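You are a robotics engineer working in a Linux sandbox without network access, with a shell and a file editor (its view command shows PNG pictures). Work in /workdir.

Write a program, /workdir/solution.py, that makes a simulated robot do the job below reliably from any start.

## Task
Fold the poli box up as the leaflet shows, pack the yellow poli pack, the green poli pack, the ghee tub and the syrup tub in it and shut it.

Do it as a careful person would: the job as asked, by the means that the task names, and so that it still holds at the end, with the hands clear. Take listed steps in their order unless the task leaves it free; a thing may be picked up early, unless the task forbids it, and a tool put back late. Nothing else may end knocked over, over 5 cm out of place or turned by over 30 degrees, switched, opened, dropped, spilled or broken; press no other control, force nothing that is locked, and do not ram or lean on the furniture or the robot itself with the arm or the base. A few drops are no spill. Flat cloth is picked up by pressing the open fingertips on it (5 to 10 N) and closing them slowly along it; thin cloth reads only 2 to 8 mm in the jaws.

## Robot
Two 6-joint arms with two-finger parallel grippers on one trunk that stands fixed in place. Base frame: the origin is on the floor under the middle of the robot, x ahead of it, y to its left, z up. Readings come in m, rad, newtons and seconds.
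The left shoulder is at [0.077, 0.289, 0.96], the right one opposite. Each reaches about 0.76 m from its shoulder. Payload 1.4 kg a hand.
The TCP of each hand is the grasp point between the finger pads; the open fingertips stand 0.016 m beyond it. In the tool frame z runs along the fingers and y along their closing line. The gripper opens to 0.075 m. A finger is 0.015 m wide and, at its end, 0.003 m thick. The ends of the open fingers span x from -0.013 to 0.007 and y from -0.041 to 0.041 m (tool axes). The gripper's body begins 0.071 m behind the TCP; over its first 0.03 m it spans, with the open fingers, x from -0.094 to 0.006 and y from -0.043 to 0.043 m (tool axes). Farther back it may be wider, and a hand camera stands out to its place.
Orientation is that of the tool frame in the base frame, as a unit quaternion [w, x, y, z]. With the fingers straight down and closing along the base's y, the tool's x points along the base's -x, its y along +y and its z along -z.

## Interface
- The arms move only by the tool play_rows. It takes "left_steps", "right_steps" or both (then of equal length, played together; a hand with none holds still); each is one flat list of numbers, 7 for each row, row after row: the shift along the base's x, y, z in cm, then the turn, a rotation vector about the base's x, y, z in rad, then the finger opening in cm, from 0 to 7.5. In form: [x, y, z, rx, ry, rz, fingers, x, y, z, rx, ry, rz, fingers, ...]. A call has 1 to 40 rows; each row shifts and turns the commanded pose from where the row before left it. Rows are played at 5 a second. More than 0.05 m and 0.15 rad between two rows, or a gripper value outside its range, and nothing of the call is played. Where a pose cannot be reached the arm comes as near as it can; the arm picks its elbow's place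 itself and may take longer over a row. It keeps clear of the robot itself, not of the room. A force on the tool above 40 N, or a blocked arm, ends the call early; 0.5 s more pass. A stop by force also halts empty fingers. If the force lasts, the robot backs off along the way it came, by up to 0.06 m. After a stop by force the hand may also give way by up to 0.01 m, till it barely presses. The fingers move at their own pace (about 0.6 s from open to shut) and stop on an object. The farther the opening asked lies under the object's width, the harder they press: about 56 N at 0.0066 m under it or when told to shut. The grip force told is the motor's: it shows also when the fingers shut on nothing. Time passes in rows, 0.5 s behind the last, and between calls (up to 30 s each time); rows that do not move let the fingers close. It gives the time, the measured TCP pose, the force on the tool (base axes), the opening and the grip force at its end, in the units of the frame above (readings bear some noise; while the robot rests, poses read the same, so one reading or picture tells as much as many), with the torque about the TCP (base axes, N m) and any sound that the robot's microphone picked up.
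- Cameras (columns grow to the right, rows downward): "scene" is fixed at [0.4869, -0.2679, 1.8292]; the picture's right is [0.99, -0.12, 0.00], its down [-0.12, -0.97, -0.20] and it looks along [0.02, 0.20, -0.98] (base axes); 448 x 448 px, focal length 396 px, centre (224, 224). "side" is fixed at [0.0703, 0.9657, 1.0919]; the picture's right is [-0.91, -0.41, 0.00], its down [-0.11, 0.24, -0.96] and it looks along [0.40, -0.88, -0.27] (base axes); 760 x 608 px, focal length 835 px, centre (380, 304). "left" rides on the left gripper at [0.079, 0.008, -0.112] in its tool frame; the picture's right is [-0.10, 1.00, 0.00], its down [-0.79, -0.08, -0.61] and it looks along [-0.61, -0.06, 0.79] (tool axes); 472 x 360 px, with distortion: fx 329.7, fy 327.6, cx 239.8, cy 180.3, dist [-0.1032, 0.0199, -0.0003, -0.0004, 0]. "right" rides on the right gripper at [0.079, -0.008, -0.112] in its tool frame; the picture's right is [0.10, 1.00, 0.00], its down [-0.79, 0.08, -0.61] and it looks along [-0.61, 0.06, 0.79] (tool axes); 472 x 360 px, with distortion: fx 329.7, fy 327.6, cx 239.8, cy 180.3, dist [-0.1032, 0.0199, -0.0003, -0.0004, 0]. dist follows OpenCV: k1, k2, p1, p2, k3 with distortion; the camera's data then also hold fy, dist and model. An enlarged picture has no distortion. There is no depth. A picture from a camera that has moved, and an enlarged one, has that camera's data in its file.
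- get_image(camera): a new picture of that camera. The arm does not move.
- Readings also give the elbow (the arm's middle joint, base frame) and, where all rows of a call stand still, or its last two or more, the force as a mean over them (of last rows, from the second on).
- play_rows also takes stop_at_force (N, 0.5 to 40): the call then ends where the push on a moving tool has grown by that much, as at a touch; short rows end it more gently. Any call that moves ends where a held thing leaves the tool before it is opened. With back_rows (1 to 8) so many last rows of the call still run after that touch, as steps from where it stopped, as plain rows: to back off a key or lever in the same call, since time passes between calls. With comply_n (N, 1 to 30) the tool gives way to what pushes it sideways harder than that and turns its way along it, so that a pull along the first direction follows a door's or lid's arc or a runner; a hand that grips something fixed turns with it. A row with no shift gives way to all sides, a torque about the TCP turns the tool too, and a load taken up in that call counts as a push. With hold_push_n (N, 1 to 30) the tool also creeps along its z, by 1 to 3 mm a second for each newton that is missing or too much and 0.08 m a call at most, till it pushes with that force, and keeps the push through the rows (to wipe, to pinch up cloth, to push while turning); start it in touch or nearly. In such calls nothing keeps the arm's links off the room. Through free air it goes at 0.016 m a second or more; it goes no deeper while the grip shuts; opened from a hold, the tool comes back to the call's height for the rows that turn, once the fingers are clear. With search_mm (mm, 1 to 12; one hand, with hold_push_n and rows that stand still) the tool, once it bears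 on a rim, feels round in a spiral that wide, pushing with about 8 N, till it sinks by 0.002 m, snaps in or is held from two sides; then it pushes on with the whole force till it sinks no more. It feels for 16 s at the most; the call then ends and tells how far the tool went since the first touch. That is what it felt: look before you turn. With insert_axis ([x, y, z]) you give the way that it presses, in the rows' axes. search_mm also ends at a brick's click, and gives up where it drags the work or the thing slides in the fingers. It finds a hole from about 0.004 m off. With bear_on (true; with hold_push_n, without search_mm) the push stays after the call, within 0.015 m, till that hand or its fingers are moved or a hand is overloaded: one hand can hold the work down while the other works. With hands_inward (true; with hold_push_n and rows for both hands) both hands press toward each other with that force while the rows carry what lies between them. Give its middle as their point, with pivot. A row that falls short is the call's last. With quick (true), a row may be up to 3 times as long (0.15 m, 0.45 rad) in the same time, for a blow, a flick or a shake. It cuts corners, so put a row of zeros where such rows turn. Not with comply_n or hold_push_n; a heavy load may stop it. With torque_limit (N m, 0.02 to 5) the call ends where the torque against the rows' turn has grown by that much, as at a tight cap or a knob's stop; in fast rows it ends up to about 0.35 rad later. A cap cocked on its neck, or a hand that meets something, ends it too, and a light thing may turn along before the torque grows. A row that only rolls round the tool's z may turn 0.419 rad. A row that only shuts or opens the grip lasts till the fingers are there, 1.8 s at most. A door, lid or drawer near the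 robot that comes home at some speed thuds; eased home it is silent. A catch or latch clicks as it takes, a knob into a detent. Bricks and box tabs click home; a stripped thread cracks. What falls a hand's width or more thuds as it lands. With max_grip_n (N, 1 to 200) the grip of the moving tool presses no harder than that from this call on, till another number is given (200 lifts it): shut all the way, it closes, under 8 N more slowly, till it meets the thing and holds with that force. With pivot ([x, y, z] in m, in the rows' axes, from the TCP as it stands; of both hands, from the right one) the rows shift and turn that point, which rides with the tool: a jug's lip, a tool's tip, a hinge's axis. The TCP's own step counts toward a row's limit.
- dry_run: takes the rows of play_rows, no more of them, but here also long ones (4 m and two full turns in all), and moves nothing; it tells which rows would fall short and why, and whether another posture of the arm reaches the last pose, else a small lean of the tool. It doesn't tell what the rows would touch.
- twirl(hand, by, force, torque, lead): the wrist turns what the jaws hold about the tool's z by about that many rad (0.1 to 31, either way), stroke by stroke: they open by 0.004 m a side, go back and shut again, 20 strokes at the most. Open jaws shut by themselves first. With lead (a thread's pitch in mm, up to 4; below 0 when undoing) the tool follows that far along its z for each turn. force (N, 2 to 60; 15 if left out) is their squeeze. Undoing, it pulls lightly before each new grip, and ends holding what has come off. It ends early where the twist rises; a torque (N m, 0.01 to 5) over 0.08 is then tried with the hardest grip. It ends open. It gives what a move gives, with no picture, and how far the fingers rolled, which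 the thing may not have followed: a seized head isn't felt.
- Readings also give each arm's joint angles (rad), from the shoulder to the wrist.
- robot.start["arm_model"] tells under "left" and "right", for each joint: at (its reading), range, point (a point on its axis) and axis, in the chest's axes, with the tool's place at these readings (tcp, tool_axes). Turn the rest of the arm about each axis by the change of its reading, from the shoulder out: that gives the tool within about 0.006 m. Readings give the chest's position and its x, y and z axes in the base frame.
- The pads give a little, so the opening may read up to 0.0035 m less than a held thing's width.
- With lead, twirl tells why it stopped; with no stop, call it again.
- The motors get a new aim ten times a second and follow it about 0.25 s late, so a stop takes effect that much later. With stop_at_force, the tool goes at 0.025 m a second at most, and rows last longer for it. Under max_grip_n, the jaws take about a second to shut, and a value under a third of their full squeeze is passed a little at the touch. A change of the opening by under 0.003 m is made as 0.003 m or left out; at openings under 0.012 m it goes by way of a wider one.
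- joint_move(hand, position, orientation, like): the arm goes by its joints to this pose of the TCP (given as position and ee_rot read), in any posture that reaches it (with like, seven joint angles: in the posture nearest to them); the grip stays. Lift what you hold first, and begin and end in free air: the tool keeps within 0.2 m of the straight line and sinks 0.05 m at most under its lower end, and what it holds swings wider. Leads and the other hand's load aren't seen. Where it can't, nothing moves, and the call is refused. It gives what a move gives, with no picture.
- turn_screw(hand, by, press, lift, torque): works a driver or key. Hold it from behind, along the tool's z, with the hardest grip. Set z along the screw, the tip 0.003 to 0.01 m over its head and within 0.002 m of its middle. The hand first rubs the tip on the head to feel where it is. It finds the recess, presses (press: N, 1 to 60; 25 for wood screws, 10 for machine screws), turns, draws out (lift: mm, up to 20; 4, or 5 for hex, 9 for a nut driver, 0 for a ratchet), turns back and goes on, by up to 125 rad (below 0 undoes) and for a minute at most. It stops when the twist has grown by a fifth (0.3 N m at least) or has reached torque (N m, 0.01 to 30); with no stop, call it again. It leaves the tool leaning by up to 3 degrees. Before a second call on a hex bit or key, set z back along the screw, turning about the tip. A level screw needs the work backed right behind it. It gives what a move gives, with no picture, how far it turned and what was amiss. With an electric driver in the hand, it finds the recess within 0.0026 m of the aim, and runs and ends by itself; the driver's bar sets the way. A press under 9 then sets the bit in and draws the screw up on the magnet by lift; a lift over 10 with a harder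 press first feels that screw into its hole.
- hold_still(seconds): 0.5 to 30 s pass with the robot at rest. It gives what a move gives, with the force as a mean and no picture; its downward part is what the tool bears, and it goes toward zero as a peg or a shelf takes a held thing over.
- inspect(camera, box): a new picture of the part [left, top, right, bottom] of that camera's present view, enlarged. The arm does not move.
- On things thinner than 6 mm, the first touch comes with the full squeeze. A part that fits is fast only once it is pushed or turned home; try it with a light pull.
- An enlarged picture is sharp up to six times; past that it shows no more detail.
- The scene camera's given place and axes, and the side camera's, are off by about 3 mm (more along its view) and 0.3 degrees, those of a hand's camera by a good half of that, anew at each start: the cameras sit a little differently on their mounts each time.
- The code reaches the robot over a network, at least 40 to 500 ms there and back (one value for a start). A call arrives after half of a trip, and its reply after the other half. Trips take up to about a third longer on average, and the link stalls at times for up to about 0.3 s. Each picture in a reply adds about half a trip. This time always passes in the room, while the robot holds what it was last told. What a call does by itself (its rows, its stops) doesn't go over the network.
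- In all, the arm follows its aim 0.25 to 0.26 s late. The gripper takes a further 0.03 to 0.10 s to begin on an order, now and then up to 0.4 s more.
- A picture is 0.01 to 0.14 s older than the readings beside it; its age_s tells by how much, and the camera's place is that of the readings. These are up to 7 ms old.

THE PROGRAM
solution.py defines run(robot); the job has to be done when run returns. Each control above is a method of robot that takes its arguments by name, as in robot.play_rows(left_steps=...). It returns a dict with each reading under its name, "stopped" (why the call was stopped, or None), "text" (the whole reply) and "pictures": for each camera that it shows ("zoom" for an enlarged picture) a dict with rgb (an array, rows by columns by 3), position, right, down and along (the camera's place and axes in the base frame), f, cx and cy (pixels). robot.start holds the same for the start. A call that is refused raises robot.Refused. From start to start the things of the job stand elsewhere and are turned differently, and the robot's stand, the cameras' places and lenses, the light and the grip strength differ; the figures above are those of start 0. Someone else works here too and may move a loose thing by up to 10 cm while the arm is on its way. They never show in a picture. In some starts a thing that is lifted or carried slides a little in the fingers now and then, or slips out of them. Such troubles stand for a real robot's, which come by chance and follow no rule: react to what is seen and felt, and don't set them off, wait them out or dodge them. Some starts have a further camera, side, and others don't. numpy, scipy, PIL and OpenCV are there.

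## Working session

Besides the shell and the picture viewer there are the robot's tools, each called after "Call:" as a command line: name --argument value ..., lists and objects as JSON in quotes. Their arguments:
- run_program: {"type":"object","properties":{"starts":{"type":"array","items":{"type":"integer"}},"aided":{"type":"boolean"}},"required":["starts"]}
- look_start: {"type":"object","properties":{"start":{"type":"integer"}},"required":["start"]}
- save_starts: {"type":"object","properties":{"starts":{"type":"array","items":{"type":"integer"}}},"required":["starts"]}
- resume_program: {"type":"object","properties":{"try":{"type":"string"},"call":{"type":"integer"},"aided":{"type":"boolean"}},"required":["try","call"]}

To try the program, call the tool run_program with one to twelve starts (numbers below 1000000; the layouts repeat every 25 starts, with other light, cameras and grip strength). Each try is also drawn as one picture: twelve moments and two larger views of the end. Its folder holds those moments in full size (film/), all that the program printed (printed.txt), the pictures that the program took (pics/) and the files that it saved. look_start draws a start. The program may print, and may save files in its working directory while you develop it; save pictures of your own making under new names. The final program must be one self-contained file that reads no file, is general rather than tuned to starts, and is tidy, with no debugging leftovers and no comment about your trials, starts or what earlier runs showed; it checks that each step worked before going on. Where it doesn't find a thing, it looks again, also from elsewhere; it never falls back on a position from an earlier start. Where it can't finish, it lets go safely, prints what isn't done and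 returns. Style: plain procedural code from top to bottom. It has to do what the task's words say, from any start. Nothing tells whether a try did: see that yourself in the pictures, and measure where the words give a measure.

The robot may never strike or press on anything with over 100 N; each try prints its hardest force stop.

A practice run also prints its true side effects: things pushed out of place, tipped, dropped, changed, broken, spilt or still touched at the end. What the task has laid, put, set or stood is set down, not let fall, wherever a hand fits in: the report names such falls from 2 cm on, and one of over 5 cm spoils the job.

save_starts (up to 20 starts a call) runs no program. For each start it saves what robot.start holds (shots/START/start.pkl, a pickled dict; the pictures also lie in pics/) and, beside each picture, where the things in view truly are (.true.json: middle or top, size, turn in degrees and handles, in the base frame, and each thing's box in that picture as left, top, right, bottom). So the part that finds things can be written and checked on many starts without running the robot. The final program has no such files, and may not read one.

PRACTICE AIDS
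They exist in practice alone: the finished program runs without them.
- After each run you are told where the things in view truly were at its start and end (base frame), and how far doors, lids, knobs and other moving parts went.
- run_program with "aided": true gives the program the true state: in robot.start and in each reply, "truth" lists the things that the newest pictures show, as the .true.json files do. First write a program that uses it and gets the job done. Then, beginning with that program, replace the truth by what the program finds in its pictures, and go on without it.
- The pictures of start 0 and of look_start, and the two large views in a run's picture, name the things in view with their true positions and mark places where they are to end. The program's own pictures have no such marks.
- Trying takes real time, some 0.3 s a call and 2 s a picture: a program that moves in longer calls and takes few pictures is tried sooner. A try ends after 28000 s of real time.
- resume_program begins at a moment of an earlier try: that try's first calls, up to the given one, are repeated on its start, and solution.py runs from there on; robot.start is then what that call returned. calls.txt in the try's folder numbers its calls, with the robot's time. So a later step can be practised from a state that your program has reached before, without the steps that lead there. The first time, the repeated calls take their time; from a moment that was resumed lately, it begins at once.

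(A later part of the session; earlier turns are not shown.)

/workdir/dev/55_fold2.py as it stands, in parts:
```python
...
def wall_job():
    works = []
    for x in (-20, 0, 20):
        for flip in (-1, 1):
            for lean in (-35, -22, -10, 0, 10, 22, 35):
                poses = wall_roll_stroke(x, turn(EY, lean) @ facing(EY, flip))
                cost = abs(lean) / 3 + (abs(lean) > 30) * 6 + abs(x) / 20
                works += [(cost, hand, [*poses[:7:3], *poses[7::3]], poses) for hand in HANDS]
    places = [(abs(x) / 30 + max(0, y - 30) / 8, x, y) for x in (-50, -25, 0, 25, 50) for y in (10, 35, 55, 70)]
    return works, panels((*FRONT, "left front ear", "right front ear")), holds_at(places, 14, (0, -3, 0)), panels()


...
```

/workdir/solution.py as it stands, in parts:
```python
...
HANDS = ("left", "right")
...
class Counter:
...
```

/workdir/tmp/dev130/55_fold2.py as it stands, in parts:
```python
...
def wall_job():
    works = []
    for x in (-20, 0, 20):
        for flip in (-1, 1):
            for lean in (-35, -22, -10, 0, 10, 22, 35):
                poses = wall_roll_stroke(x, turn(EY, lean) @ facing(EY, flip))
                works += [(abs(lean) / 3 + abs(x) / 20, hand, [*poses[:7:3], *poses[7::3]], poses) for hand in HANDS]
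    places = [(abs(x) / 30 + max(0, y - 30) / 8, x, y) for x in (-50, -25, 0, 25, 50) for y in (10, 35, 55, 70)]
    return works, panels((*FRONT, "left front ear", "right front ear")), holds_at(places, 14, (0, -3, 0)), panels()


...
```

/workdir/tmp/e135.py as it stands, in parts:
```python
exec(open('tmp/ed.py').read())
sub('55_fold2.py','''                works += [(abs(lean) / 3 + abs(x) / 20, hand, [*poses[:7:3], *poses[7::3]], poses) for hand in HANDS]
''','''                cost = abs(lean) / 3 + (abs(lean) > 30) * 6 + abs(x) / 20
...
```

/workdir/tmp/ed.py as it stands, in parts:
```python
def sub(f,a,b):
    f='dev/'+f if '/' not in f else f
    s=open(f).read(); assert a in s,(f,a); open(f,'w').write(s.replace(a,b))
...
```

Call:
resume_program --try "130_start1076" --call 322 --aided true

```text
start 1076: the program ran to its end; ended at 1296 s after 19 calls; force stops 0; side effects: poli tray was pushed out of place; picture: runs/135_start1076/film.png
truly, at the start (base frame, m): poli box middle [0.407, 0.157, 0.741], turned 7.0 degrees; poli pack middle [0.328, -0.183, 0.757], turned 98.0 degrees; poli box inside top [0.407, 0.159, 0.743], turned 7.0 degrees; poli pack middle [0.407, -0.172, 0.757], turned 98.0 degrees; ghee tub middle [0.498, -0.205, 0.759], turned 98.0 degrees; syrup tub middle [0.485, -0.116, 0.759], turned 98.0 degrees; order tray middle [0.412, -0.171, 0.746], turned 98.0 degrees; poli box left front ear middle [0.308, 0.021, 0.741], turned to -0.0 degrees (shut 90.0, open 0.0); poli box left side middle [0.292, 0.143, 0.741], turned to 0.0 degrees (shut 90.0, open 0.0); poli box front wall middle [0.422, 0.038, 0.741], turned to -0.0 degrees (shut 90.0, open 0.0); poli box wall top middle [0.426, 0.01, 0.741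], turned to -0.0 degrees (shut 90.0, open 0.0); poli box inner wall middle [0.429, -0.016, 0.741], turned to 0.0 degrees (shut 90.0, open 0.0); poli box left back ear middle [0.277, 0.262, 0.741], turned to 0.0 degrees (shut 90.0, open 0.0); poli box back wall middle [0.392, 0.277, 0.741], turned to -0.0 degrees (shut 90.0, open 0.0); poli box right front ear middle [0.537, 0.05, 0.741], turned to -0.0 degrees (shut 90.0, open 0.0); poli box right side middle [0.522, 0.172, 0.741], turned to 0.0 degrees (shut 90.0, open 0.0)
truly, at the end (base frame, m): poli box middle [0.422, 0.062, 0.742], turned 23.0 degrees; poli pack middle [0.295, -0.279, 0.757], turned 78.0 degrees; poli box inside top [0.421, 0.064, 0.743], turned 23.0 degrees; poli pack middle [0.373, -0.296, 0.757], turned 78.0 degrees; ghee tub middle [0.448, -0.357, 0.759], turned 78.0 degrees; syrup tub middle [0.466, -0.269, 0.759], turned 78.0 degrees
truly, parts that move: poli box left front ear turns from 90 (shut) to 0 (open) degrees: -0 at the start, -0 to 92.9 on the way, 89.6 at the end; poli box left side turns from 90 (shut) to 0 (open) degrees: 0 at the start, 0 to 91.1 on the way, 91.1 at the end; poli box front wall turns from 90 (shut) to 0 (open) degrees: -0 at the start, -0 to 90.3 on the way, 89.4 at the end; poli box wall top turns from 90 (shut) to 0 (open) degrees: -0 at the start, -0 to 89.4 on the way, 89.4 at the end; poli box inner wall turns from 90 (shut) to 0 (open) degrees: 0 at the start, 0 to 108.9 on the way, 89.8 at the end; poli box left back ear turns from 90 (shut) to 0 (open) degrees: 0 at the start, 0 to 89.9 on the way, 89.8 at the end; poli box back wall turns from 90 (shut) to 0 (open) degrees: -0 at the start, -0.1 to 0.1 on the way, -0.1 at the end; poli box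 right front ear turns from 90 (shut) to 0 (open) degrees: -0 at the start, -0 to 93 on the way, 89.6 at the end
```

```bash
cd /workdir; cat > tmp/e136.py <<'EOF'
exec(open('tmp/ed.py').read())
sub('55_fold2.py','''                cost = abs(lean) / 3 + (abs(lean) > 30) * 6 + abs(x) / 20
                works += [(cost, hand, [*poses[:7:3], *poses[7::3]], poses) for hand in HANDS]
''','''                works += [(abs(lean) / 3 + abs(x) / 20, hand, [*poses[:7:3], *poses[7::3]], poses) for hand in HANDS]
''')
EOF
python3 tmp/e136.py; cat dev/[1-8]?_*.py > solution.py; python3 -m py_compile solution.py && echo ok; wc -l solution.py; awk 'length>140' solution.py | wc -l; grep -n "DBG\|truth\|open(\|pickle\|peek\|TODO\|traceback" solution.py | head; grep -n "#" solution.py | head -40; grep -n "print(" solution.py; python3 - <<'EOF'
import ast,builtins,collections
src=open('/workdir/solution.py').read(); t=ast.parse(src)
defs=[n.name for n in t.body if isinstance(n,(ast.FunctionDef,ast.ClassDef))]
glob=[x.id for n in t.body if isinstance(n,ast.Assign) for tt in n.targets for x in ast.walk(tt) if isinstance(x,ast.Name)]
imps=[(a.asname or a.name) for n in t.body if isinstance(n,(ast.Import,ast.ImportFrom)) for a in n.names]
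use=collections.Counter(x.id for x in ast.walk(t) if isinstance(x,ast.Name) and isinstance(x.ctx,ast.Load))
print('unused',[d for d in defs+glob+imps if not use[d]])
print('dups',[d for d,c in collections.Counter(defs).items() if c>1])
stores={x.id for x in ast.walk(t) if isinstance(x,ast.Name) and isinstance(x.ctx,ast.Store)}|{a.arg for x in ast.walk(t) if isinstance(x,ast.arguments) for a in x.args+x.kwonlyargs+([x.vararg] if x.vararg else [])+([x.kwarg] if x.kwarg else [])}|{x.name for x in ast.walk(t) if isinstance(x,(ast.FunctionDef,ast.ClassDef))}|{x.name for x in ast.walk(t) if isinstance(x,ast.ExceptHandler) and x.name}|set(imps)
print('undefined',[u for u in use if u not in stores and not hasattr(builtins,u)])
EOF
cat dev/70_run.py; head -30 solution.py; cp -r dev tmp/dev136
```

```text
ok
2685 solution.py
0
19:S = {}  # all that is known of the robot and the room
30:# ---------------------------------------------------------------- geometry
56:# ---------------------------------------------------------------- the blank
57:# Box frame: X across, Y from the front wall to the lid, Z up from the table; lengths in mm.
74:# name: parent, point on the crease, axis of folding, outline (anticlockwise)
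105:        p[1] *= -1 if name == "base" and angles[name] < 0 else 1  # the base tips over its back crease or its front one
158:# ---------------------------------------------------------------- the arms
159:# A pose is (place of the TCP, tool axes, opening in mm, force and moment that the tool exerts), all as they truly are.
162:TIP = 16.0  # mm from the TCP to the fingertips
164:WRIST = np.array([-0.044, 0.0, -0.1663])  # where the last two axes meet, in the tool frame
167:FRICTION = np.radians(0.22)  # how far a joint trails its command
168:LOAD_FLEX = np.radians([0, 0.01, 0.1, 0.6, 0.6, 0])  # how far a link gives beyond its motor, per N m
169:MOST_GIVE = 0.1  # with its command much farther off than this, an arm counts as blocked
171:# An arm's errors: joint offsets, joint flex per N m, shift and turn of the camera on the hand, tilt and shift of the foot.
385:# ---------------------------------------------------------------- keeping clear
386:# The arms are modelled as balls, obstacles as convex solids (A, b), which hold the points x with A x <= b.
388:# x, y, z and radius in the tool frame (mm); a finger's y counts from its pad
396:UPPER = -5  # the last balls are the upper arm's
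636:# ---------------------------------------------------------------- pictures
733:PLAN = (0.0, -0.8, 0.003, 334, 534)  # the table plan: x and y of its corner, m a cell, cells along x and y
771:# ---------------------------------------------------------------- calibration on the flat blank
922:# ---------------------------------------------------------------- the room
924:LEAFLET = np.array([0.21, 0.185, 0.258])  # half its width, and how far back and up its sheet slopes
925:PACK, TUB, TRAY = np.array([62.5, 23, 13]), np.array([21, 21, 15.5]), np.array([130, 100, 6])  # half sizes, mm
926:LABEL = np.array([5.5, 5.0])  # the border about a pack's label
927:# in the order of packing: half size and place in the box
1086:    things = distances(distances(things) > 45) > 30  # gaps are closed, and a rim is added where the table's colour is mirrored
1090:    for hand, way in zip(HANDS, np.outer([1, -1], cross(EZ, inward))):  # beyond the table's ends there may be a wall
1153:# ---------------------------------------------------------------- following the box, the tray and the goods
1263:    one, two, dark = np.moveaxis(values + np.roll(values, 1, -2), -3, 0) / 2  # neighbours even out the flutes
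1381:        if half is PACK:  # a white label in a coloured border
1472:# ---------------------------------------------------------------- sliding the box and the tray
1475:WAY = np.array([1, 1, 0, 0.15])  # what a shift and a turn count toward the length of a way
1762:# ---------------------------------------------------------------- folding
1764:TORQUE = 1.6  # what a crease needs to go on folding, N mm for each mm of its length
1765:OVERFOLD = 152.0  # folded this far, a crease comes back to about a right angle
2288:    S["utmost"]["lid flap"] = 65.0  # it springs back at least so far; seen edge on, it could be taken for folded farther
2293:# ---------------------------------------------------------------- packing
2295:GRIP_HEIGHT = 10.0  # of the fingertips above the bottom of what they hold
2402:    if GOODS[name][0] is PACK:  # the hand sees only one end of it, which tells little about its place lengthwise
621:            print("while drawing back:", reason)
977:def footprint(pose, half):
1068:    known = [footprint(S["tray"], TRAY)]
1070:    outline = hull((sure | fill([footprint(S["tray"], TRAY - 10)])) & (plan_points(0) @ inward > edge))
1125:    outlines = [footprint(pose, GOODS[k][0]) for k, pose in S["goods"].items() if carrier(k) == "table"]
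1127:        outlines.append(footprint(S["tray"], TRAY))
1399:        points = footprint(place_of(name), TRAY if name == "tray" else GOODS[name][0])
1453:    print("setback:", reason)
1481:    rim = along_outline(footprint(np.zeros(4), TRAY)[:, :2] / MM, 15)[0]
2427:    x, y, _ = to_box(footprint(S["goods"][name], GOODS[name][0])).T
2623:            lane = distances(fill([footprint(S["tray"] + (home - S["tray"]) * s, TRAY) for s in np.linspace(0, 1, 9)]))
2650:            print("setback:", reason)
2679:        print("Stopped, as", reason, "- not done:", ", ".join(left))
2685:        print("Not tidied up:", reason)
unused ['run']
dups []
undefined []


# ---------------------------------------------------------------- the job

def survey():
    """Find the blank, the tray, the goods and what else is on the table, and calibrate the arms and cameras."""
    first = camera_of(S["robot"].start["pictures"]["scene"])
    cams = [dict(first, hidden=robot_mask(first))]
    S["flat edges"], S["edges"] = flat_edges(), box_edges()
    retract()
    for _ in range(4):
        S["scene"] = scene_picture()
        cams.append(S["scene"])
        S["box"] = find_blank(corrected(S["scene"]), TABLE)[0]
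        read_room(cams)
        try:
            if calibrate(scene_picture(surroundings("box", 0.01))):
                break
        except Setback as reason:
            print("setback:", reason)
            let_go()
        cams = []
    else:
        raise Trouble("the flat blank cannot be measured")
    inward, along_table = np.r_[S["inward"], 0], np.r_[cross(EZ, S["inward"]), 0]
    past_tray = look_over(S["tray"] + 0.2 * along_table * np.sign((S["tray"] - S["box"]) @ along_table), (0.36, 0.5), 3)
    read_room([corrected(cam) for cam in cams], past_tray, look_over(S["box"] + 0.26 * inward, (0.45, 0.55), 3))
    look_at("tray")
    S["home"] = S["tray"]
    cam = corrected(scene_picture(surroundings("tray", 0.01)))
    for name in GOODS:
        S["goods"][name] = S["tray"] + [0, 0, 0.004, 0]
        if not measure(name, cam, 0.13, 90):
            look_at(name)


STEPS = {"look round": survey, "fold up the sides": fold_sides, "fold in the ears": fold_ears, "lock the front wall": fold_front,
         "fold the lid": fold_lid, "pack the goods": pack_goods, "shut the box": shut_box}


def run(robot):
    begin(robot)
    left = list(STEPS)
    try:
        while left:
            STEPS[left[0]]()
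            left.pop(0)
    except (Trouble, Setback, robot.Refused) as reason:
        print("Stopped, as", reason, "- not done:", ", ".join(left))
    try:
        let_go()
        if "home" in S:
            tray_home()
    except (Trouble, Setback, robot.Refused) as reason:
        print("Not tidied up:", reason)
"""Fold the poli box, pack the goods in it and shut it.

The arms and cameras are calibrated on the flat blank. For each fold the box is slid to where the hands can work on it, and
afterwards a picture tells how its panels stand; a fold that has not held is done again. At the end the tray is put back.
"""
import re

import cv2
import numpy as np
from scipy import ndimage, sparse
from scipy.sparse.csgraph import dijkstra
from scipy.spatial.transform import Rotation

MM = 0.001
HANDS = ("left", "right")
EX, EY, EZ = np.eye(3)
TABLE = 0.74
DOWN = np.diag([-1.0, 1.0, -1.0])
S = {}  # all that is known of the robot and the room


class Trouble(Exception):
    """The job cannot go on."""


class Setback(Exception):
    """A step has gone wrong, and may be tried again."""


# ---------------------------------------------------------------- geometry
```

```bash
cd /workdir; md5sum solution.py
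```

```text
8e1df5814871e265157d36d6530ef421  solution.py
```

Call:
run_program --starts '[1077,1078,1079,1080,1081,1082,1083,1084,1085,1086,1087,1088]'

```text
start 1077: the program ran to its end; ended at 1746 s after 541 calls; force stops 0; side effects: none; picture: runs/136_start1077/film.png
truly, at the start (base frame, m): poli box middle [0.31, 0.237, 0.741], turned 46.0 degrees; poli pack middle [0.545, 0.028, 0.757], turned -34.0 degrees; poli box inside top [0.309, 0.238, 0.743], turned 46.0 degrees; poli pack middle [0.5, -0.038, 0.757], turned -34.0 degrees; ghee tub middle [0.415, -0.083, 0.759], turned -34.0 degrees; syrup tub middle [0.49, -0.134, 0.759], turned -34.0 degrees; poli box left side middle [0.23, 0.154, 0.741], turned to 0.0 degrees (shut 90.0, open 0.0); poli box left front ear middle [0.319, 0.069, 0.741], turned to -0.0 degrees (shut 90.0, open 0.0); poli box front wall middle [0.398, 0.153, 0.741], turned to -0.0 degrees (shut 90.0, open 0.0); poli box wall top middle [0.417, 0.134, 0.741], turned to -0.0 degrees (shut 90.0, open 0.0); poli box inner wall middle [0.437, 0.116, 0.741], turned to 0.0 degrees (shut 90.0, open 0.0); poli box left back ear middle [0.144, 0.237, 0.741], turned to 0.0 degrees (shut 90.0, open 0.0); poli box back wall middle [0.223, 0.321, 0.741], turned to -0.0 degrees (shut 90.0, open 0.0); poli box right side middle [0.391, 0.321, 0.741], turned to 0.0 degrees (shut 90.0, open 0.0); poli box right front ear middle [0.479, 0.236, 0.741], turned to -0.0 degrees (shut 90.0, open 0.0); poli box right back ear middle [0.304, 0.404, 0.741], turned to 0.0 degrees (shut 90.0, open 0.0)
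truly, at the end (base frame, m): poli box middle [0.334, 0.122, 0.741], turned 176.0 degrees; poli pack middle [0.28, 0.117, 0.756], turned 85.0 degrees; poli box inside top [0.333, 0.121, 0.743], turned 176.0 degrees; poli pack middle [0.336, 0.111, 0.756], turned 86.0 degrees; ghee tub middle [0.384, 0.149, 0.758], turned 116.0 degrees; syrup tub middle [0.381, 0.076, 0.758], turned 56.0 degrees
truly, parts that move: poli box left side turns from 90 (shut) to 0 (open) degrees: 0 at the start, 0 to 160 on the way, 89.7 at the end; poli box left front ear turns from 90 (shut) to 0 (open) degrees: -0 at the start, -76 to 157.6 on the way, 89.6 at the end; poli box front wall turns from 90 (shut) to 0 (open) degrees: -0 at the start, -0.5 to 90.6 on the way, 89.4 at the end; poli box wall top turns from 90 (shut) to 0 (open) degrees: -0 at the start, -0.2 to 91.9 on the way, 89.6 at the end; poli box inner wall turns from 90 (shut) to 0 (open) degrees: 0 at the start, 0 to 107.1 on the way, 89.6 at the end; poli box left back ear turns from 90 (shut) to 0 (open) degrees: 0 at the start, -76 to 157.5 on the way, 90 at the end; poli box back wall turns from 90 (shut) to 0 (open) degrees: -0 at the start, -3.3 to 90.5 on the way, 89.6 at the end; poli box right side turns from 90 (shut) to 0 (open) degrees: 0 at the start, 0 to 160.3 on the way, 89.4 at the end

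start 1078: the program ran to its end; ended at 1586 s after 493 calls; force stops 0; side effects: poli tray was pushed out of place; picture: runs/136_start1078/film.png
truly, at the start (base frame, m): poli box middle [0.401, 0.271, 0.741], turned 36.0 degrees; poli pack middle [0.54, -0.074, 0.757], turned 122.0 degrees; poli box inside top [0.4, 0.273, 0.743], turned 36.0 degrees; poli pack middle [0.607, -0.032, 0.757], turned 122.0 degrees; ghee tub middle [0.703, -0.024, 0.759], turned 122.0 degrees; syrup tub middle [0.655, 0.052, 0.759], turned 122.0 degrees; poli box left side middle [0.308, 0.203, 0.741], turned to 0.0 degrees (shut 90.0, open 0.0); poli box back wall middle [0.329, 0.368, 0.741], turned to -0.0 degrees (shut 90.0, open 0.0); poli box left back ear middle [0.237, 0.3, 0.741], turned to 0.0 degrees (shut 90.0, open 0.0); poli box front wall middle [0.472, 0.174, 0.741], turned to -0.0 degrees (shut 90.0, open 0.0); poli box right side middle [0.494, 0.34, 0.741], turned to 0.0 degrees (shut 90.0, open 0.0); poli box left front ear middle [0.38, 0.104, 0.741], turned to -0.0 degrees (shut 90.0, open 0.0); poli box wall top middle [0.489, 0.152, 0.741], turned to -0.0 degrees (shut 90.0, open 0.0); poli box right back ear middle [0.423, 0.436, 0.741], turned to 0.0 degrees (shut 90.0, open 0.0); poli box inner wall middle [0.505, 0.13, 0.741], turned to 0.0 degrees (shut 90.0, open 0.0); poli box lid middle [0.261, 0.462, 0.741], turned to 0.0 degrees (shut 90.0, open 0.0)
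truly, at the end (base frame, m): poli box middle [0.402, 0.253, 0.742], turned 32.0 degrees; poli pack middle [0.715, -0.21, 0.757], turned -167.0 degrees; poli box inside top [0.401, 0.255, 0.743], turned 32.0 degrees; poli pack middle [0.696, -0.135, 0.757], turned -166.0 degrees; ghee tub middle [0.721, -0.041, 0.759], turned -166.0 degrees; syrup tub middle [0.632, -0.062, 0.759], turned -167.0 degrees
truly, parts that move: poli box left side turns from 90 (shut) to 0 (open) degrees: 0 at the start, 0 to 160 on the way, 90 at the end; poli box back wall turns from 90 (shut) to 0 (open) degrees: -0 at the start, -2.5 to 6.3 on the way, -0.5 at the end; poli box left back ear turns from 90 (shut) to 0 (open) degrees: 0 at the start, -75.9 to 101.5 on the way, 57.8 at the end; poli box front wall turns from 90 (shut) to 0 (open) degrees: -0 at the start, -0.3 to 90.8 on the way, 89.4 at the end; poli box right side turns from 90 (shut) to 0 (open) degrees: 0 at the start, 0 to 159.9 on the way, 91.1 at the end; poli box left front ear turns from 90 (shut) to 0 (open) degrees: -0 at the start, -76 to 157.8 on the way, 89.6 at the end; poli box wall top turns from 90 (shut) to 0 (open) degrees: -0 at the start, -0.2 to 95.4 on the way, 90.7 at the end; poli box right back ear turns from 90 (shut) to 0 (open) degrees: 0 at the start, -75.7 to 156.9 on the way, 89.2 at the end
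setback: there is no room for it
Stopped, as the back wall will not stay folded - not done: fold the lid, pack the goods, shut the box
setback: no hand can take the tray farther
setback: there is no way to slide the tray
setback: there is no way to slide the tray
Not tidied up: the tray is not back in its place

start 1079: the program ran to its end; ended at 2150 s after 571 calls; force stops 0; side effects: none; picture: runs/136_start1079/film.png
truly, at the start (base frame, m): poli box middle [0.493, 0.247, 0.741], turned 14.0 degrees; poli pack middle [0.355, -0.195, 0.757], turned -178.0 degrees; poli box inside top [0.493, 0.249, 0.743], turned 14.0 degrees; poli pack middle [0.353, -0.115, 0.757], turned -178.0 degrees; ghee tub middle [0.396, -0.029, 0.759], turned -178.0 degrees; syrup tub middle [0.306, -0.031, 0.759], turned -178.0 degrees; order tray middle [0.353, -0.11, 0.746], turned -178.0 degrees; poli box left side middle [0.381, 0.218, 0.741], turned to 0.0 degrees (shut 90.0, open 0.0); poli box left front ear middle [0.412, 0.1, 0.741], turned to -0.0 degrees (shut 90.0, open 0.0); poli box left back ear middle [0.351, 0.335, 0.741], turned to 0.0 degrees (shut 90.0, open 0.0); poli box front wall middle [0.523, 0.13, 0.741], turned to -0.0 degrees (shut 90.0, open 0.0); poli box inner wall middle [0.537, 0.077, 0.741], turned to 0.0 degrees (shut 90.0, open 0.0); poli box wall top middle [0.53, 0.103, 0.741], turned to -0.0 degrees (shut 90.0, open 0.0); poli box back wall middle [0.463, 0.364, 0.741], turned to -0.0 degrees (shut 90.0, open 0.0); poli box left lid wing middle [0.331, 0.452, 0.741], turned to 0.0 degrees (shut 90.0, open 0.0); poli box right side middle [0.605, 0.276, 0.741], turned to 0.0 degrees (shut 90.0, open 0.0)
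truly, at the end (base frame, m): poli box middle [0.371, 0.265, 0.741], turned 169.0 degrees; poli pack middle [0.425, 0.25, 0.756], turned -100.0 degrees; poli box inside top [0.37, 0.263, 0.743], turned 169.0 degrees; poli pack middle [0.369, 0.259, 0.756], turned -100.0 degrees; ghee tub middle [0.313, 0.232, 0.758], turned -100.0 degrees; syrup tub middle [0.327, 0.302, 0.758], turned -103.0 degrees
truly, parts that move: poli box left side turns from 90 (shut) to 0 (open) degrees: 0 at the start, 0 to 160.2 on the way, 89.8 at the end; poli box left front ear turns from 90 (shut) to 0 (open) degrees: -0 at the start, -76.6 to 158.4 on the way, 89.6 at the end; poli box left back ear turns from 90 (shut) to 0 (open) degrees: 0 at the start, -76.6 to 157.9 on the way, 89.4 at the end; poli box front wall turns from 90 (shut) to 0 (open) degrees: -0 at the start, -6.7 to 90.3 on the way, 89.4 at the end; poli box inner wall turns from 90 (shut) to 0 (open) degrees: 0 at the start, 0 to 110.7 on the way, 88.6 at the end; poli box wall top turns from 90 (shut) to 0 (open) degrees: -0 at the start, -0.1 to 94.6 on the way, 90.5 at the end; poli box back wall turns from 90 (shut) to 0 (open) degrees: -0 at the start, -2.4 to 90.5 on the way, 87.5 at the end; poli box left lid wing turns from 90 (shut) to 0 (open) degrees: 0 at the start, 0 to 157.6 on the way, 92.2 at the end

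start 1080: the program ran to its end; ended at 2063 s after 566 calls; force stops 0; side effects: none; picture: runs/136_start1080/film.png
truly, at the start (base frame, m): poli box middle [0.313, 0.165, 0.741], turned 52.0 degrees; poli pack middle [0.691, 0.083, 0.757], turned -48.0 degrees; poli box inside top [0.311, 0.166, 0.743], turned 52.0 degrees; poli pack middle [0.631, 0.03, 0.757], turned -48.0 degrees; ghee tub middle [0.538, 0.007, 0.759], turned -48.0 degrees; syrup tub middle [0.598, -0.06, 0.759], turned -48.0 degrees; poli box right side middle [0.383, 0.257, 0.741], turned to 0.0 degrees (shut 90.0, open 0.0); poli box left front ear middle [0.339, -0.001, 0.741], turned to -0.0 degrees (shut 90.0, open 0.0); poli box right back ear middle [0.288, 0.33, 0.741], turned to 0.0 degrees (shut 90.0, open 0.0); poli box right front ear middle [0.48, 0.182, 0.741], turned to -0.0 degrees (shut 90.0, open 0.0); poli box back wall middle [0.217, 0.239, 0.741], turned to -0.0 degrees (shut 90.0, open 0.0); poli box front wall middle [0.408, 0.091, 0.741], turned to -0.0 degrees (shut 90.0, open 0.0); poli box left side middle [0.242, 0.074, 0.741], turned to 0.0 degrees (shut 90.0, open 0.0); poli box wall top middle [0.43, 0.075, 0.741], turned to -0.0 degrees (shut 90.0, open 0.0); poli box inner wall middle [0.451, 0.058, 0.741], turned to 0.0 degrees (shut 90.0, open 0.0); box leaflet middle [0.547, 0.446, 0.873], turned -34.0 degrees
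truly, at the end (base frame, m): poli box middle [0.403, 0.144, 0.741], turned 157.0 degrees; poli pack middle [0.42, 0.183, 0.756], turned -23.0 degrees; poli box inside top [0.402, 0.143, 0.743], turned 157.0 degrees; poli pack middle [0.4, 0.13, 0.756], turned -23.0 degrees; ghee tub middle [0.414, 0.073, 0.758], turned -140.0 degrees; syrup tub middle [0.348, 0.095, 0.758], turned -53.0 degrees
truly, parts that move: poli box right side turns from 90 (shut) to 0 (open) degrees: 0 at the start, 0 to 160.2 on the way, 89.5 at the end; poli box left front ear turns from 90 (shut) to 0 (open) degrees: -0 at the start, -75.1 to 158.3 on the way, 89.6 at the end; poli box right back ear turns from 90 (shut) to 0 (open) degrees: 0 at the start, -76.7 to 156 on the way, 89.5 at the end; poli box right front ear turns from 90 (shut) to 0 (open) degrees: -0 at the start, -76.7 to 158.3 on the way, 89.6 at the end; poli box back wall turns from 90 (shut) to 0 (open) degrees: -0 at the start, -2.4 to 90.5 on the way, 88.4 at the end; poli box front wall turns from 90 (shut) to 0 (open) degrees: -0 at the start, -3.7 to 90.4 on the way, 89.4 at the end; poli box left side turns from 90 (shut) to 0 (open) degrees: 0 at the start, 0 to 159.7 on the way, 90.5 at the end; poli box wall top turns from 90 (shut) to 0 (open) degrees: -0 at the start, -0.1 to 90.6 on the way, 89.2 at the end
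setback: stopped in row 7 (left hand): the held thing left the tool; the commanded pose is now the measured one

start 1081: the program ran to its end; ended at 2115 s after 595 calls; force stops 0; side effects: none; picture: runs/136_start1081/film.png
truly, at the start (base frame, m): poli box middle [0.398, 0.191, 0.741], turned 31.0 degrees; poli pack middle [0.706, 0.018, 0.757], turned -38.0 degrees; poli box inside top [0.398, 0.192, 0.743], turned 31.0 degrees; poli pack middle [0.657, -0.045, 0.757], turned -38.0 degrees; ghee tub middle [0.57, -0.085, 0.759], turned -38.0 degrees; syrup tub middle [0.641, -0.14, 0.759], turned -38.0 degrees; poli box left side middle [0.3, 0.131, 0.741], turned to 0.0 degrees (shut 90.0, open 0.0); poli box back wall middle [0.336, 0.294, 0.741], turned to -0.0 degrees (shut 90.0, open 0.0); poli box left back ear middle [0.237, 0.234, 0.741], turned to 0.0 degrees (shut 90.0, open 0.0); poli box front wall middle [0.461, 0.088, 0.741], turned to -0.0 degrees (shut 90.0, open 0.0); poli box left front ear middle [0.363, 0.026, 0.741], turned to -0.0 degrees (shut 90.0, open 0.0); poli box right side middle [0.497, 0.251, 0.741], turned to 0.0 degrees (shut 90.0, open 0.0); poli box wall top middle [0.475, 0.064, 0.741], turned to -0.0 degrees (shut 90.0, open 0.0); poli box right back ear middle [0.435, 0.354, 0.741], turned to 0.0 degrees (shut 90.0, open 0.0); poli box inner wall middle [0.489, 0.041, 0.741], turned to 0.0 degrees (shut 90.0, open 0.0); poli box lid middle [0.276, 0.393, 0.741], turned to 0.0 degrees (shut 90.0, open 0.0)
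truly, at the end (base frame, m): poli box middle [0.414, 0.045, 0.741], turned 44.0 degrees; poli pack middle [0.442, 0.012, 0.756], turned -135.0 degrees; poli box inside top [0.413, 0.046, 0.743], turned 44.0 degrees; poli pack middle [0.406, 0.054, 0.756], turned 45.0 degrees; ghee tub middle [0.341, 0.064, 0.758], turned 134.0 degrees; syrup tub middle [0.395, 0.113, 0.758], turned 135.0 degrees
truly, parts that move: poli box left side turns from 90 (shut) to 0 (open) degrees: 0 at the start, 0 to 160.1 on the way, 90.2 at the end; poli box back wall turns from 90 (shut) to 0 (open) degrees: -0 at the start, -3.4 to 90.5 on the way, 87.5 at the end; poli box left back ear turns from 90 (shut) to 0 (open) degrees: 0 at the start, -76.1 to 157.1 on the way, 89.4 at the end; poli box front wall turns from 90 (shut) to 0 (open) degrees: -0 at the start, -4.6 to 90.7 on the way, 89.4 at the end; poli box left front ear turns from 90 (shut) to 0 (open) degrees: -0 at the start, -76.2 to 158.2 on the way, 89.6 at the end; poli box right side turns from 90 (shut) to 0 (open) degrees: 0 at the start, 0 to 160.1 on the way, 89.9 at the end; poli box wall top turns from 90 (shut) to 0 (open) degrees: -0 at the start, -0.1 to 94.2 on the way, 88.9 at the end; poli box right back ear turns from 90 (shut) to 0 (open) degrees: 0 at the start, -76.2 to 158.4 on the way, 89.4 at the end

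start 1082: the program ran to its end; ended at 1602 s after 486 calls; force stops 1, the hardest at 40 N; side effects: none; picture: runs/136_start1082/film.png
truly, at the start (base frame, m): poli box middle [0.359, -0.152, 0.741], turned 3.0 degrees; poli pack middle [0.31, -0.517, 0.757], turned 92.0 degrees; poli box inside top [0.359, -0.15, 0.743], turned 3.0 degrees; poli pack middle [0.39, -0.514, 0.757], turned 92.0 degrees; ghee tub middle [0.476, -0.556, 0.759], turned 92.0 degrees; syrup tub middle [0.473, -0.466, 0.759], turned 92.0 degrees; poli box left back ear middle [0.237, -0.038, 0.741], turned to 0.0 degrees (shut 90.0, open 0.0); poli box back wall middle [0.352, -0.031, 0.741], turned to -0.0 degrees (shut 90.0, open 0.0); poli box left lid wing middle [0.24, 0.081, 0.741], turned to 0.0 degrees (shut 90.0, open 0.0); order tray middle [0.395, -0.514, 0.746], turned 92.0 degrees; poli box lid middle [0.346, 0.084, 0.741], turned to 0.0 degrees (shut 90.0, open 0.0); poli box left side middle [0.244, -0.158, 0.741], turned to 0.0 degrees (shut 90.0, open 0.0); poli box inner wall middle [0.369, -0.327, 0.741], turned to 0.0 degrees (shut 90.0, open 0.0); poli box wall top middle [0.367, -0.3, 0.741], turned to -0.0 degrees (shut 90.0, open 0.0); poli box left front ear middle [0.251, -0.281, 0.741], turned to -0.0 degrees (shut 90.0, open 0.0); poli box right back ear middle [0.468, -0.025, 0.741], turned to 0.0 degrees (shut 90.0, open 0.0)
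truly, at the end (base frame, m): poli box middle [0.345, 0.18, 0.741], turned 178.0 degrees; poli pack middle [0.347, 0.227, 0.756], turned -2.0 degrees; poli box inside top [0.345, 0.179, 0.743], turned 178.0 degrees; poli pack middle [0.346, 0.17, 0.756], turned -2.0 degrees; ghee tub middle [0.382, 0.121, 0.758], turned 0.0 degrees; syrup tub middle [0.31, 0.12, 0.758], turned -1.0 degrees
truly, parts that move: poli box left back ear turns from 90 (shut) to 0 (open) degrees: 0 at the start, -50.3 to 158.1 on the way, 89.4 at the end; poli box back wall turns from 90 (shut) to 0 (open) degrees: -0 at the start, -3.2 to 90.5 on the way, 87.5 at the end; poli box left lid wing turns from 90 (shut) to 0 (open) degrees: 0 at the start, -0.1 to 159.7 on the way, 92.9 at the end; poli box lid turns from 90 (shut) to 0 (open) degrees: 0 at the start, -0.2 to 94.5 on the way, 94.5 at the end; poli box left side turns from 90 (shut) to 0 (open) degrees: 0 at the start, 0 to 152.1 on the way, 90.3 at the end; poli box inner wall turns from 90 (shut) to 0 (open) degrees: 0 at the start, 0 to 110.8 on the way, 88.7 at the end; poli box wall top turns from 90 (shut) to 0 (open) degrees: -0 at the start, -0.1 to 91 on the way, 90.4 at the end; poli box left front ear turns from 90 (shut) to 0 (open) degrees: -0 at the start, -42.9 to 157.9 on the way, 89.6 at the end
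setback: stopped in row 1 (right hand): the force on the tool passed its limit at 40 N (the readings are from after the stop); the commanded pose is now the measured one

start 1083: the program ran to its end; ended at 1694 s after 493 calls; force stops 0; side effects: none; picture: runs/136_start1083/film.png
truly, at the start (base frame, m): poli box middle [0.391, -0.105, 0.741], turned -19.0 degrees; poli pack middle [0.526, -0.355, 0.757], turned -3.0 degrees; poli box inside top [0.391, -0.103, 0.743], turned -19.0 degrees; poli pack middle [0.521, -0.435, 0.757], turned -3.0 degrees; ghee tub middle [0.471, -0.517, 0.759], turned -3.0 degrees; syrup tub middle [0.561, -0.523, 0.759], turned -3.0 degrees; poli box left side middle [0.281, -0.068, 0.741], turned to 0.0 degrees (shut 90.0, open 0.0); poli box left back ear middle [0.32, 0.046, 0.741], turned to 0.0 degrees (shut 90.0, open 0.0); poli box back wall middle [0.429, 0.01, 0.741], turned to -0.0 degrees (shut 90.0, open 0.0); poli box left front ear middle [0.242, -0.184, 0.741], turned to -0.0 degrees (shut 90.0, open 0.0); poli box left lid wing middle [0.367, 0.156, 0.741], turned to 0.0 degrees (shut 90.0, open 0.0); poli box front wall middle [0.352, -0.219, 0.741], turned to -0.0 degrees (shut 90.0, open 0.0); poli box lid middle [0.466, 0.119, 0.741], turned to 0.0 degrees (shut 90.0, open 0.0); poli box inner wall middle [0.335, -0.27, 0.741], turned to 0.0 degrees (shut 90.0, open 0.0); poli box wall top middle [0.343, -0.245, 0.741], turned to -0.0 degrees (shut 90.0, open 0.0); poli box right side middle [0.5, -0.142, 0.741], turned to 0.0 degrees (shut 90.0, open 0.0)
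truly, at the end (base frame, m): poli box middle [0.365, 0.208, 0.741], turned 173.0 degrees; poli pack middle [0.37, 0.253, 0.756], turned 173.0 degrees; poli box inside top [0.365, 0.207, 0.743], turned 173.0 degrees; poli pack middle [0.365, 0.196, 0.756], turned 173.0 degrees; syrup tub middle [0.322, 0.151, 0.758], turned -97.0 degrees
truly, parts that move: poli box left side turns from 90 (shut) to 0 (open) degrees: 0 at the start, 0 to 159.3 on the way, 90.5 at the end; poli box left back ear turns from 90 (shut) to 0 (open) degrees: 0 at the start, -73.6 to 150 on the way, 89.5 at the end; poli box back wall turns from 90 (shut) to 0 (open) degrees: -0 at the start, -3.3 to 90.5 on the way, 87.5 at the end; poli box left front ear turns from 90 (shut) to 0 (open) degrees: -0 at the start, -73.7 to 154.5 on the way, 89.6 at the end; poli box left lid wing turns from 90 (shut) to 0 (open) degrees: 0 at the start, 0 to 159.6 on the way, 93.1 at the end; poli box front wall turns from 90 (shut) to 0 (open) degrees: -0 at the start, -0 to 90.6 on the way, 89.4 at the end; poli box lid turns from 90 (shut) to 0 (open) degrees: 0 at the start, -1.1 to 94.6 on the way, 94.5 at the end; poli box inner wall turns from 90 (shut) to 0 (open) degrees: 0 at the start, 0 to 108.3 on the way, 90.2 at the end
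setback: stopped in row 15 (right hand): the arm was blocked (hand on something outside); the commanded pose is now the measured one

start 1084: the program ran to its end; ended at 1771 s after 560 calls; force stops 0; side effects: none; picture: runs/136_start1084/film.png
truly, at the start (base frame, m): poli box middle [0.43, 0.156, 0.741], turned 48.0 degrees; poli pack middle [0.731, -0.012, 0.757], turned -39.0 degrees; poli box inside top [0.429, 0.157, 0.743], turned 48.0 degrees; poli pack middle [0.681, -0.075, 0.757], turned -39.0 degrees; ghee tub middle [0.593, -0.113, 0.759], turned -39.0 degrees; syrup tub middle [0.663, -0.169, 0.759], turned -39.0 degrees; poli box left back ear middle [0.263, 0.152, 0.741], turned to 0.0 degrees (shut 90.0, open 0.0); poli box left side middle [0.352, 0.071, 0.741], turned to 0.0 degrees (shut 90.0, open 0.0); poli box back wall middle [0.341, 0.237, 0.741], turned to -0.0 degrees (shut 90.0, open 0.0); poli box left lid wing middle [0.182, 0.239, 0.741], turned to 0.0 degrees (shut 90.0, open 0.0); poli box lid middle [0.255, 0.315, 0.741], turned to 0.0 degrees (shut 90.0, open 0.0); poli box left front ear middle [0.443, -0.012, 0.741], turned to -0.0 degrees (shut 90.0, open 0.0); poli box front wall middle [0.519, 0.075, 0.741], turned to -0.0 degrees (shut 90.0, open 0.0); poli box right back ear middle [0.419, 0.322, 0.741], turned to 0.0 degrees (shut 90.0, open 0.0); poli box right side middle [0.508, 0.242, 0.741], turned to 0.0 degrees (shut 90.0, open 0.0); poli box wall top middle [0.54, 0.056, 0.741], turned to -0.0 degrees (shut 90.0, open 0.0)
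truly, at the end (base frame, m): poli box middle [0.36, 0.282, 0.741], turned -164.0 degrees; poli pack middle [0.346, 0.323, 0.756], turned -164.0 degrees; poli box inside top [0.361, 0.28, 0.743], turned -164.0 degrees; poli pack middle [0.361, 0.269, 0.756], turned -164.0 degrees; ghee tub middle [0.416, 0.226, 0.758], turned -74.0 degrees; syrup tub middle [0.346, 0.209, 0.758], turned -74.0 degrees
truly, parts that move: poli box left back ear turns from 90 (shut) to 0 (open) degrees: 0 at the start, -75.9 to 155.7 on the way, 89.4 at the end; poli box left side turns from 90 (shut) to 0 (open) degrees: 0 at the start, 0 to 160 on the way, 90.5 at the end; poli box back wall turns from 90 (shut) to 0 (open) degrees: -0 at the start, -2.4 to 90.5 on the way, 87.5 at the end; poli box left lid wing turns from 90 (shut) to 0 (open) degrees: 0 at the start, 0 to 159.2 on the way, 92.4 at the end; poli box lid turns from 90 (shut) to 0 (open) degrees: 0 at the start, -0.8 to 94.6 on the way, 94.6 at the end; poli box left front ear turns from 90 (shut) to 0 (open) degrees: -0 at the start, -75.9 to 152.8 on the way, 89.6 at the end; poli box front wall turns from 90 (shut) to 0 (open) degrees: -0 at the start, -0.4 to 90.6 on the way, 89.4 at the end; poli box right back ear turns from 90 (shut) to 0 (open) degrees: 0 at the start, -75.9 to 157.8 on the way, 89.4 at the end

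start 1085: the program ran to its end; ended at 1826 s after 524 calls; force stops 0; side effects: none; picture: runs/136_start1085/film.png
truly, at the start (base frame, m): poli box middle [0.496, 0.251, 0.741], turned -8.0 degrees; poli pack middle [0.376, -0.034, 0.757], turned 7.0 degrees; poli box inside top [0.496, 0.252, 0.743], turned -8.0 degrees; poli pack middle [0.386, -0.113, 0.757], turned 7.0 degrees; ghee tub middle [0.352, -0.203, 0.759], turned 7.0 degrees; syrup tub middle [0.441, -0.192, 0.759], turned 7.0 degrees; order tray middle [0.386, -0.118, 0.746], turned 7.0 degrees; poli box left front ear middle [0.364, 0.146, 0.741], turned to -0.0 degrees (shut 90.0, open 0.0); poli box left side middle [0.382, 0.267, 0.741], turned to 0.0 degrees (shut 90.0, open 0.0); poli box wall top middle [0.474, 0.104, 0.741], turned to -0.0 degrees (shut 90.0, open 0.0); poli box front wall middle [0.478, 0.131, 0.741], turned to -0.0 degrees (shut 90.0, open 0.0); poli box inner wall middle [0.471, 0.077, 0.741], turned to 0.0 degrees (shut 90.0, open 0.0); poli box left back ear middle [0.399, 0.386, 0.741], turned to 0.0 degrees (shut 90.0, open 0.0); poli box right front ear middle [0.592, 0.113, 0.741], turned to -0.0 degrees (shut 90.0, open 0.0); poli box back wall middle [0.514, 0.37, 0.741], turned to -0.0 degrees (shut 90.0, open 0.0); poli box right side middle [0.61, 0.234, 0.741], turned to 0.0 degrees (shut 90.0, open 0.0)
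truly, at the end (base frame, m): poli box middle [0.408, 0.177, 0.741], turned 29.0 degrees; poli pack middle [0.358, 0.159, 0.756], turned 119.0 degrees; poli box inside top [0.407, 0.179, 0.743], turned 29.0 degrees; poli pack middle [0.411, 0.186, 0.756], turned -61.0 degrees; ghee tub middle [0.431, 0.242, 0.758], turned 148.0 degrees; syrup tub middle [0.466, 0.18, 0.758], turned 30.0 degrees
truly, parts that move: poli box left front ear turns from 90 (shut) to 0 (open) degrees: -0 at the start, -77.7 to 157.8 on the way, 89.6 at the end; poli box left side turns from 90 (shut) to 0 (open) degrees: 0 at the start, 0 to 160.5 on the way, 90.4 at the end; poli box wall top turns from 90 (shut) to 0 (open) degrees: -0 at the start, -0.2 to 93.9 on the way, 88 at the end; poli box front wall turns from 90 (shut) to 0 (open) degrees: -0 at the start, -3.4 to 90.1 on the way, 89.4 at the end; poli box inner wall turns from 90 (shut) to 0 (open) degrees: 0 at the start, 0 to 110.3 on the way, 91.2 at the end; poli box left back ear turns from 90 (shut) to 0 (open) degrees: 0 at the start, -77.6 to 157.8 on the way, 89.4 at the end; poli box right front ear turns from 90 (shut) to 0 (open) degrees: -0 at the start, -75.8 to 151.5 on the way, 89.6 at the end; poli box back wall turns from 90 (shut) to 0 (open) degrees: -0 at the start, -2.4 to 90.5 on the way, 87.5 at the end

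start 1086: the program ran to its end; ended at 1952 s after 563 calls; force stops 1, the hardest at 40 N; side effects: none; picture: runs/136_start1086/film.png
truly, at the start (base frame, m): poli box middle [0.332, 0.199, 0.741], turned 74.0 degrees; poli pack middle [0.611, 0.018, 0.757], turned -43.0 degrees; poli box inside top [0.331, 0.199, 0.743], turned 74.0 degrees; poli pack middle [0.556, -0.04, 0.757], turned -43.0 degrees; ghee tub middle [0.465, -0.071, 0.759], turned -43.0 degrees; syrup tub middle [0.53, -0.132, 0.759], turned -43.0 degrees; poli box left side middle [0.3, 0.088, 0.741], turned to 0.0 degrees (shut 90.0, open 0.0); poli box back wall middle [0.216, 0.232, 0.741], turned to -0.0 degrees (shut 90.0, open 0.0); poli box left back ear middle [0.185, 0.121, 0.741], turned to 0.0 degrees (shut 90.0, open 0.0); poli box left front ear middle [0.418, 0.054, 0.741], turned to -0.0 degrees (shut 90.0, open 0.0); order tray middle [0.553, -0.043, 0.746], turned -43.0 degrees; poli box front wall middle [0.448, 0.165, 0.741], turned to -0.0 degrees (shut 90.0, open 0.0); poli box right side middle [0.364, 0.31, 0.741], turned to 0.0 degrees (shut 90.0, open 0.0); poli box wall top middle [0.475, 0.158, 0.741], turned to -0.0 degrees (shut 90.0, open 0.0); poli box right back ear middle [0.249, 0.343, 0.741], turned to 0.0 degrees (shut 90.0, open 0.0); poli box inner wall middle [0.5, 0.15, 0.741], turned to 0.0 degrees (shut 90.0, open 0.0)
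truly, at the end (base frame, m): poli box middle [0.367, 0.159, 0.741], turned 165.0 degrees; poli pack middle [0.383, 0.201, 0.756], turned -15.0 degrees; poli box inside top [0.366, 0.158, 0.743], turned 165.0 degrees; poli pack middle [0.361, 0.148, 0.756], turned 166.0 degrees; ghee tub middle [0.387, 0.086, 0.758], turned -75.0 degrees; syrup tub middle [0.317, 0.106, 0.758], turned 45.0 degrees
truly, parts that move: poli box left side turns from 90 (shut) to 0 (open) degrees: 0 at the start, 0 to 146.3 on the way, 89.7 at the end; poli box back wall turns from 90 (shut) to 0 (open) degrees: -0 at the start, -2.7 to 90.5 on the way, 87.5 at the end; poli box left back ear turns from 90 (shut) to 0 (open) degrees: 0 at the start, -27.9 to 156.9 on the way, 89.5 at the end; poli box left front ear turns from 90 (shut) to 0 (open) degrees: -0 at the start, -27.9 to 157.8 on the way, 89.6 at the end; poli box front wall turns from 90 (shut) to 0 (open) degrees: -0 at the start, -3.2 to 90.6 on the way, 89.4 at the end; poli box right side turns from 90 (shut) to 0 (open) degrees: 0 at the start, 0 to 159.9 on the way, 89.6 at the end; poli box wall top turns from 90 (shut) to 0 (open) degrees: -0 at the start, -0.1 to 90.3 on the way, 89.9 at the end; poli box right back ear turns from 90 (shut) to 0 (open) degrees: 0 at the start, -75.7 to 157.5 on the way, 90 at the end
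setback: stopped in row 36 (left hand): the force on the tool passed its limit at 40 N (the readings are from after the stop); the commanded pose is now the measured one

start 1087: the program ran to its end; ended at 2185 s after 632 calls; force stops 0; side effects: none; picture: runs/136_start1087/film.png
truly, at the start (base frame, m): poli box middle [0.509, 0.206, 0.741], turned 9.0 degrees; poli pack middle [0.549, -0.151, 0.757], turned -89.0 degrees; poli box inside top [0.509, 0.208, 0.743], turned 9.0 degrees; poli pack middle [0.469, -0.152, 0.757], turned -89.0 degrees; ghee tub middle [0.383, -0.108, 0.759], turned -89.0 degrees; syrup tub middle [0.385, -0.198, 0.759], turned -89.0 degrees; poli box left side middle [0.395, 0.188, 0.741], turned to 0.0 degrees (shut 90.0, open 0.0); poli box left front ear middle [0.415, 0.067, 0.741], turned to -0.0 degrees (shut 90.0, open 0.0); poli box left back ear middle [0.376, 0.306, 0.741], turned to 0.0 degrees (shut 90.0, open 0.0); poli box front wall middle [0.529, 0.087, 0.741], turned to -0.0 degrees (shut 90.0, open 0.0); poli box wall top middle [0.534, 0.06, 0.741], turned to -0.0 degrees (shut 90.0, open 0.0); poli box inner wall middle [0.538, 0.034, 0.741], turned to 0.0 degrees (shut 90.0, open 0.0); poli box back wall middle [0.49, 0.326, 0.741], turned to -0.0 degrees (shut 90.0, open 0.0); poli box left lid wing middle [0.366, 0.425, 0.741], turned to 0.0 degrees (shut 90.0, open 0.0); order tray middle [0.464, -0.152, 0.746], turned -89.0 degrees; poli box right side middle [0.624, 0.225, 0.741], turned to 0.0 degrees (shut 90.0, open 0.0)
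truly, at the end (base frame, m): poli box middle [0.445, 0.122, 0.741], turned 37.0 degrees; poli pack middle [0.399, 0.094, 0.756], turned 127.0 degrees; poli box inside top [0.444, 0.123, 0.743], turned 37.0 degrees; poli pack middle [0.443, 0.128, 0.756], turned -52.0 degrees; ghee tub middle [0.456, 0.187, 0.758], turned 127.0 degrees; syrup tub middle [0.5, 0.13, 0.758], turned 127.0 degrees
truly, parts that move: poli box left side turns from 90 (shut) to 0 (open) degrees: 0 at the start, 0 to 154.4 on the way, 90 at the end; poli box left front ear turns from 90 (shut) to 0 (open) degrees: -0 at the start, -51.3 to 153.6 on the way, 89.6 at the end; poli box left back ear turns from 90 (shut) to 0 (open) degrees: 0 at the start, -58 to 158.5 on the way, 89.4 at the end; poli box front wall turns from 90 (shut) to 0 (open) degrees: -0 at the start, -4.2 to 90.3 on the way, 89.4 at the end; poli box wall top turns from 90 (shut) to 0 (open) degrees: -0 at the start, -0.2 to 91.7 on the way, 91.1 at the end; poli box inner wall turns from 90 (shut) to 0 (open) degrees: 0 at the start, -0.1 to 111.1 on the way, 88.1 at the end; poli box back wall turns from 90 (shut) to 0 (open) degrees: -0 at the start, -3 to 90.5 on the way, 87.5 at the end; poli box left lid wing turns from 90 (shut) to 0 (open) degrees: 0 at the start, -0.1 to 157.7 on the way, 92.1 at the end
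setback: there is no room for it
setback: there is no room for it

start 1088: the program ran to its end; ended at 1777 s after 534 calls; force stops 0; side effects: none; picture: runs/136_start1088/film.png
truly, at the start (base frame, m): poli box middle [0.256, 0.18, 0.741], turned 57.0 degrees; poli pack middle [0.614, 0.087, 0.757], turned -37.0 degrees; poli box inside top [0.254, 0.181, 0.743], turned 57.0 degrees; poli pack middle [0.566, 0.023, 0.757], turned -37.0 degrees; ghee tub middle [0.48, -0.019, 0.759], turned -37.0 degrees; syrup tub middle [0.552, -0.072, 0.759], turned -37.0 degrees; poli box left front ear middle [0.297, 0.017, 0.741], turned to -0.0 degrees (shut 90.0, open 0.0); poli box right side middle [0.318, 0.277, 0.741], turned to 0.0 degrees (shut 90.0, open 0.0); poli box inner wall middle [0.403, 0.086, 0.741], turned to 0.0 degrees (shut 90.0, open 0.0); poli box wall top middle [0.38, 0.1, 0.741], turned to -0.0 degrees (shut 90.0, open 0.0); poli box front wall middle [0.357, 0.115, 0.741], turned to -0.0 degrees (shut 90.0, open 0.0); poli box right front ear middle [0.421, 0.211, 0.741], turned to -0.0 degrees (shut 90.0, open 0.0); poli box right back ear middle [0.217, 0.342, 0.741], turned to 0.0 degrees (shut 90.0, open 0.0); poli box left side middle [0.193, 0.082, 0.741], turned to 0.0 degrees (shut 90.0, open 0.0); poli box back wall middle [0.154, 0.245, 0.741], turned to -0.0 degrees (shut 90.0, open 0.0); order tray middle [0.563, 0.019, 0.746], turned -37.0 degrees
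truly, at the end (base frame, m): poli box middle [0.381, 0.15, 0.741], turned 140.0 degrees; poli pack middle [0.411, 0.191, 0.756], turned 140.0 degrees; poli box inside top [0.38, 0.149, 0.743], turned 140.0 degrees; poli pack middle [0.375, 0.14, 0.756], turned 140.0 degrees; ghee tub middle [0.368, 0.08, 0.758], turned -41.0 degrees; syrup tub middle [0.316, 0.128, 0.758], turned -100.0 degrees
truly, parts that move: poli box left front ear turns from 90 (shut) to 0 (open) degrees: -0 at the start, -75.6 to 158.1 on the way, 89.6 at the end; poli box right side turns from 90 (shut) to 0 (open) degrees: 0 at the start, 0 to 159.9 on the way, 89.6 at the end; poli box inner wall turns from 90 (shut) to 0 (open) degrees: 0 at the start, 0 to 109.4 on the way, 89.4 at the end; poli box wall top turns from 90 (shut) to 0 (open) degrees: -0 at the start, -0.1 to 90.1 on the way, 89.8 at the end; poli box front wall turns from 90 (shut) to 0 (open) degrees: -0 at the start, -2 to 90.3 on the way, 89.4 at the end; poli box right front ear turns from 90 (shut) to 0 (open) degrees: -0 at the start, -75.8 to 150.7 on the way, 89.6 at the end; poli box right back ear turns from 90 (shut) to 0 (open) degrees: 0 at the start, -75.8 to 157.2 on the way, 89.5 at the end; poli box left side turns from 90 (shut) to 0 (open) degrees: 0 at the start, 0 to 159.9 on the way, 90.3 at the end
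```

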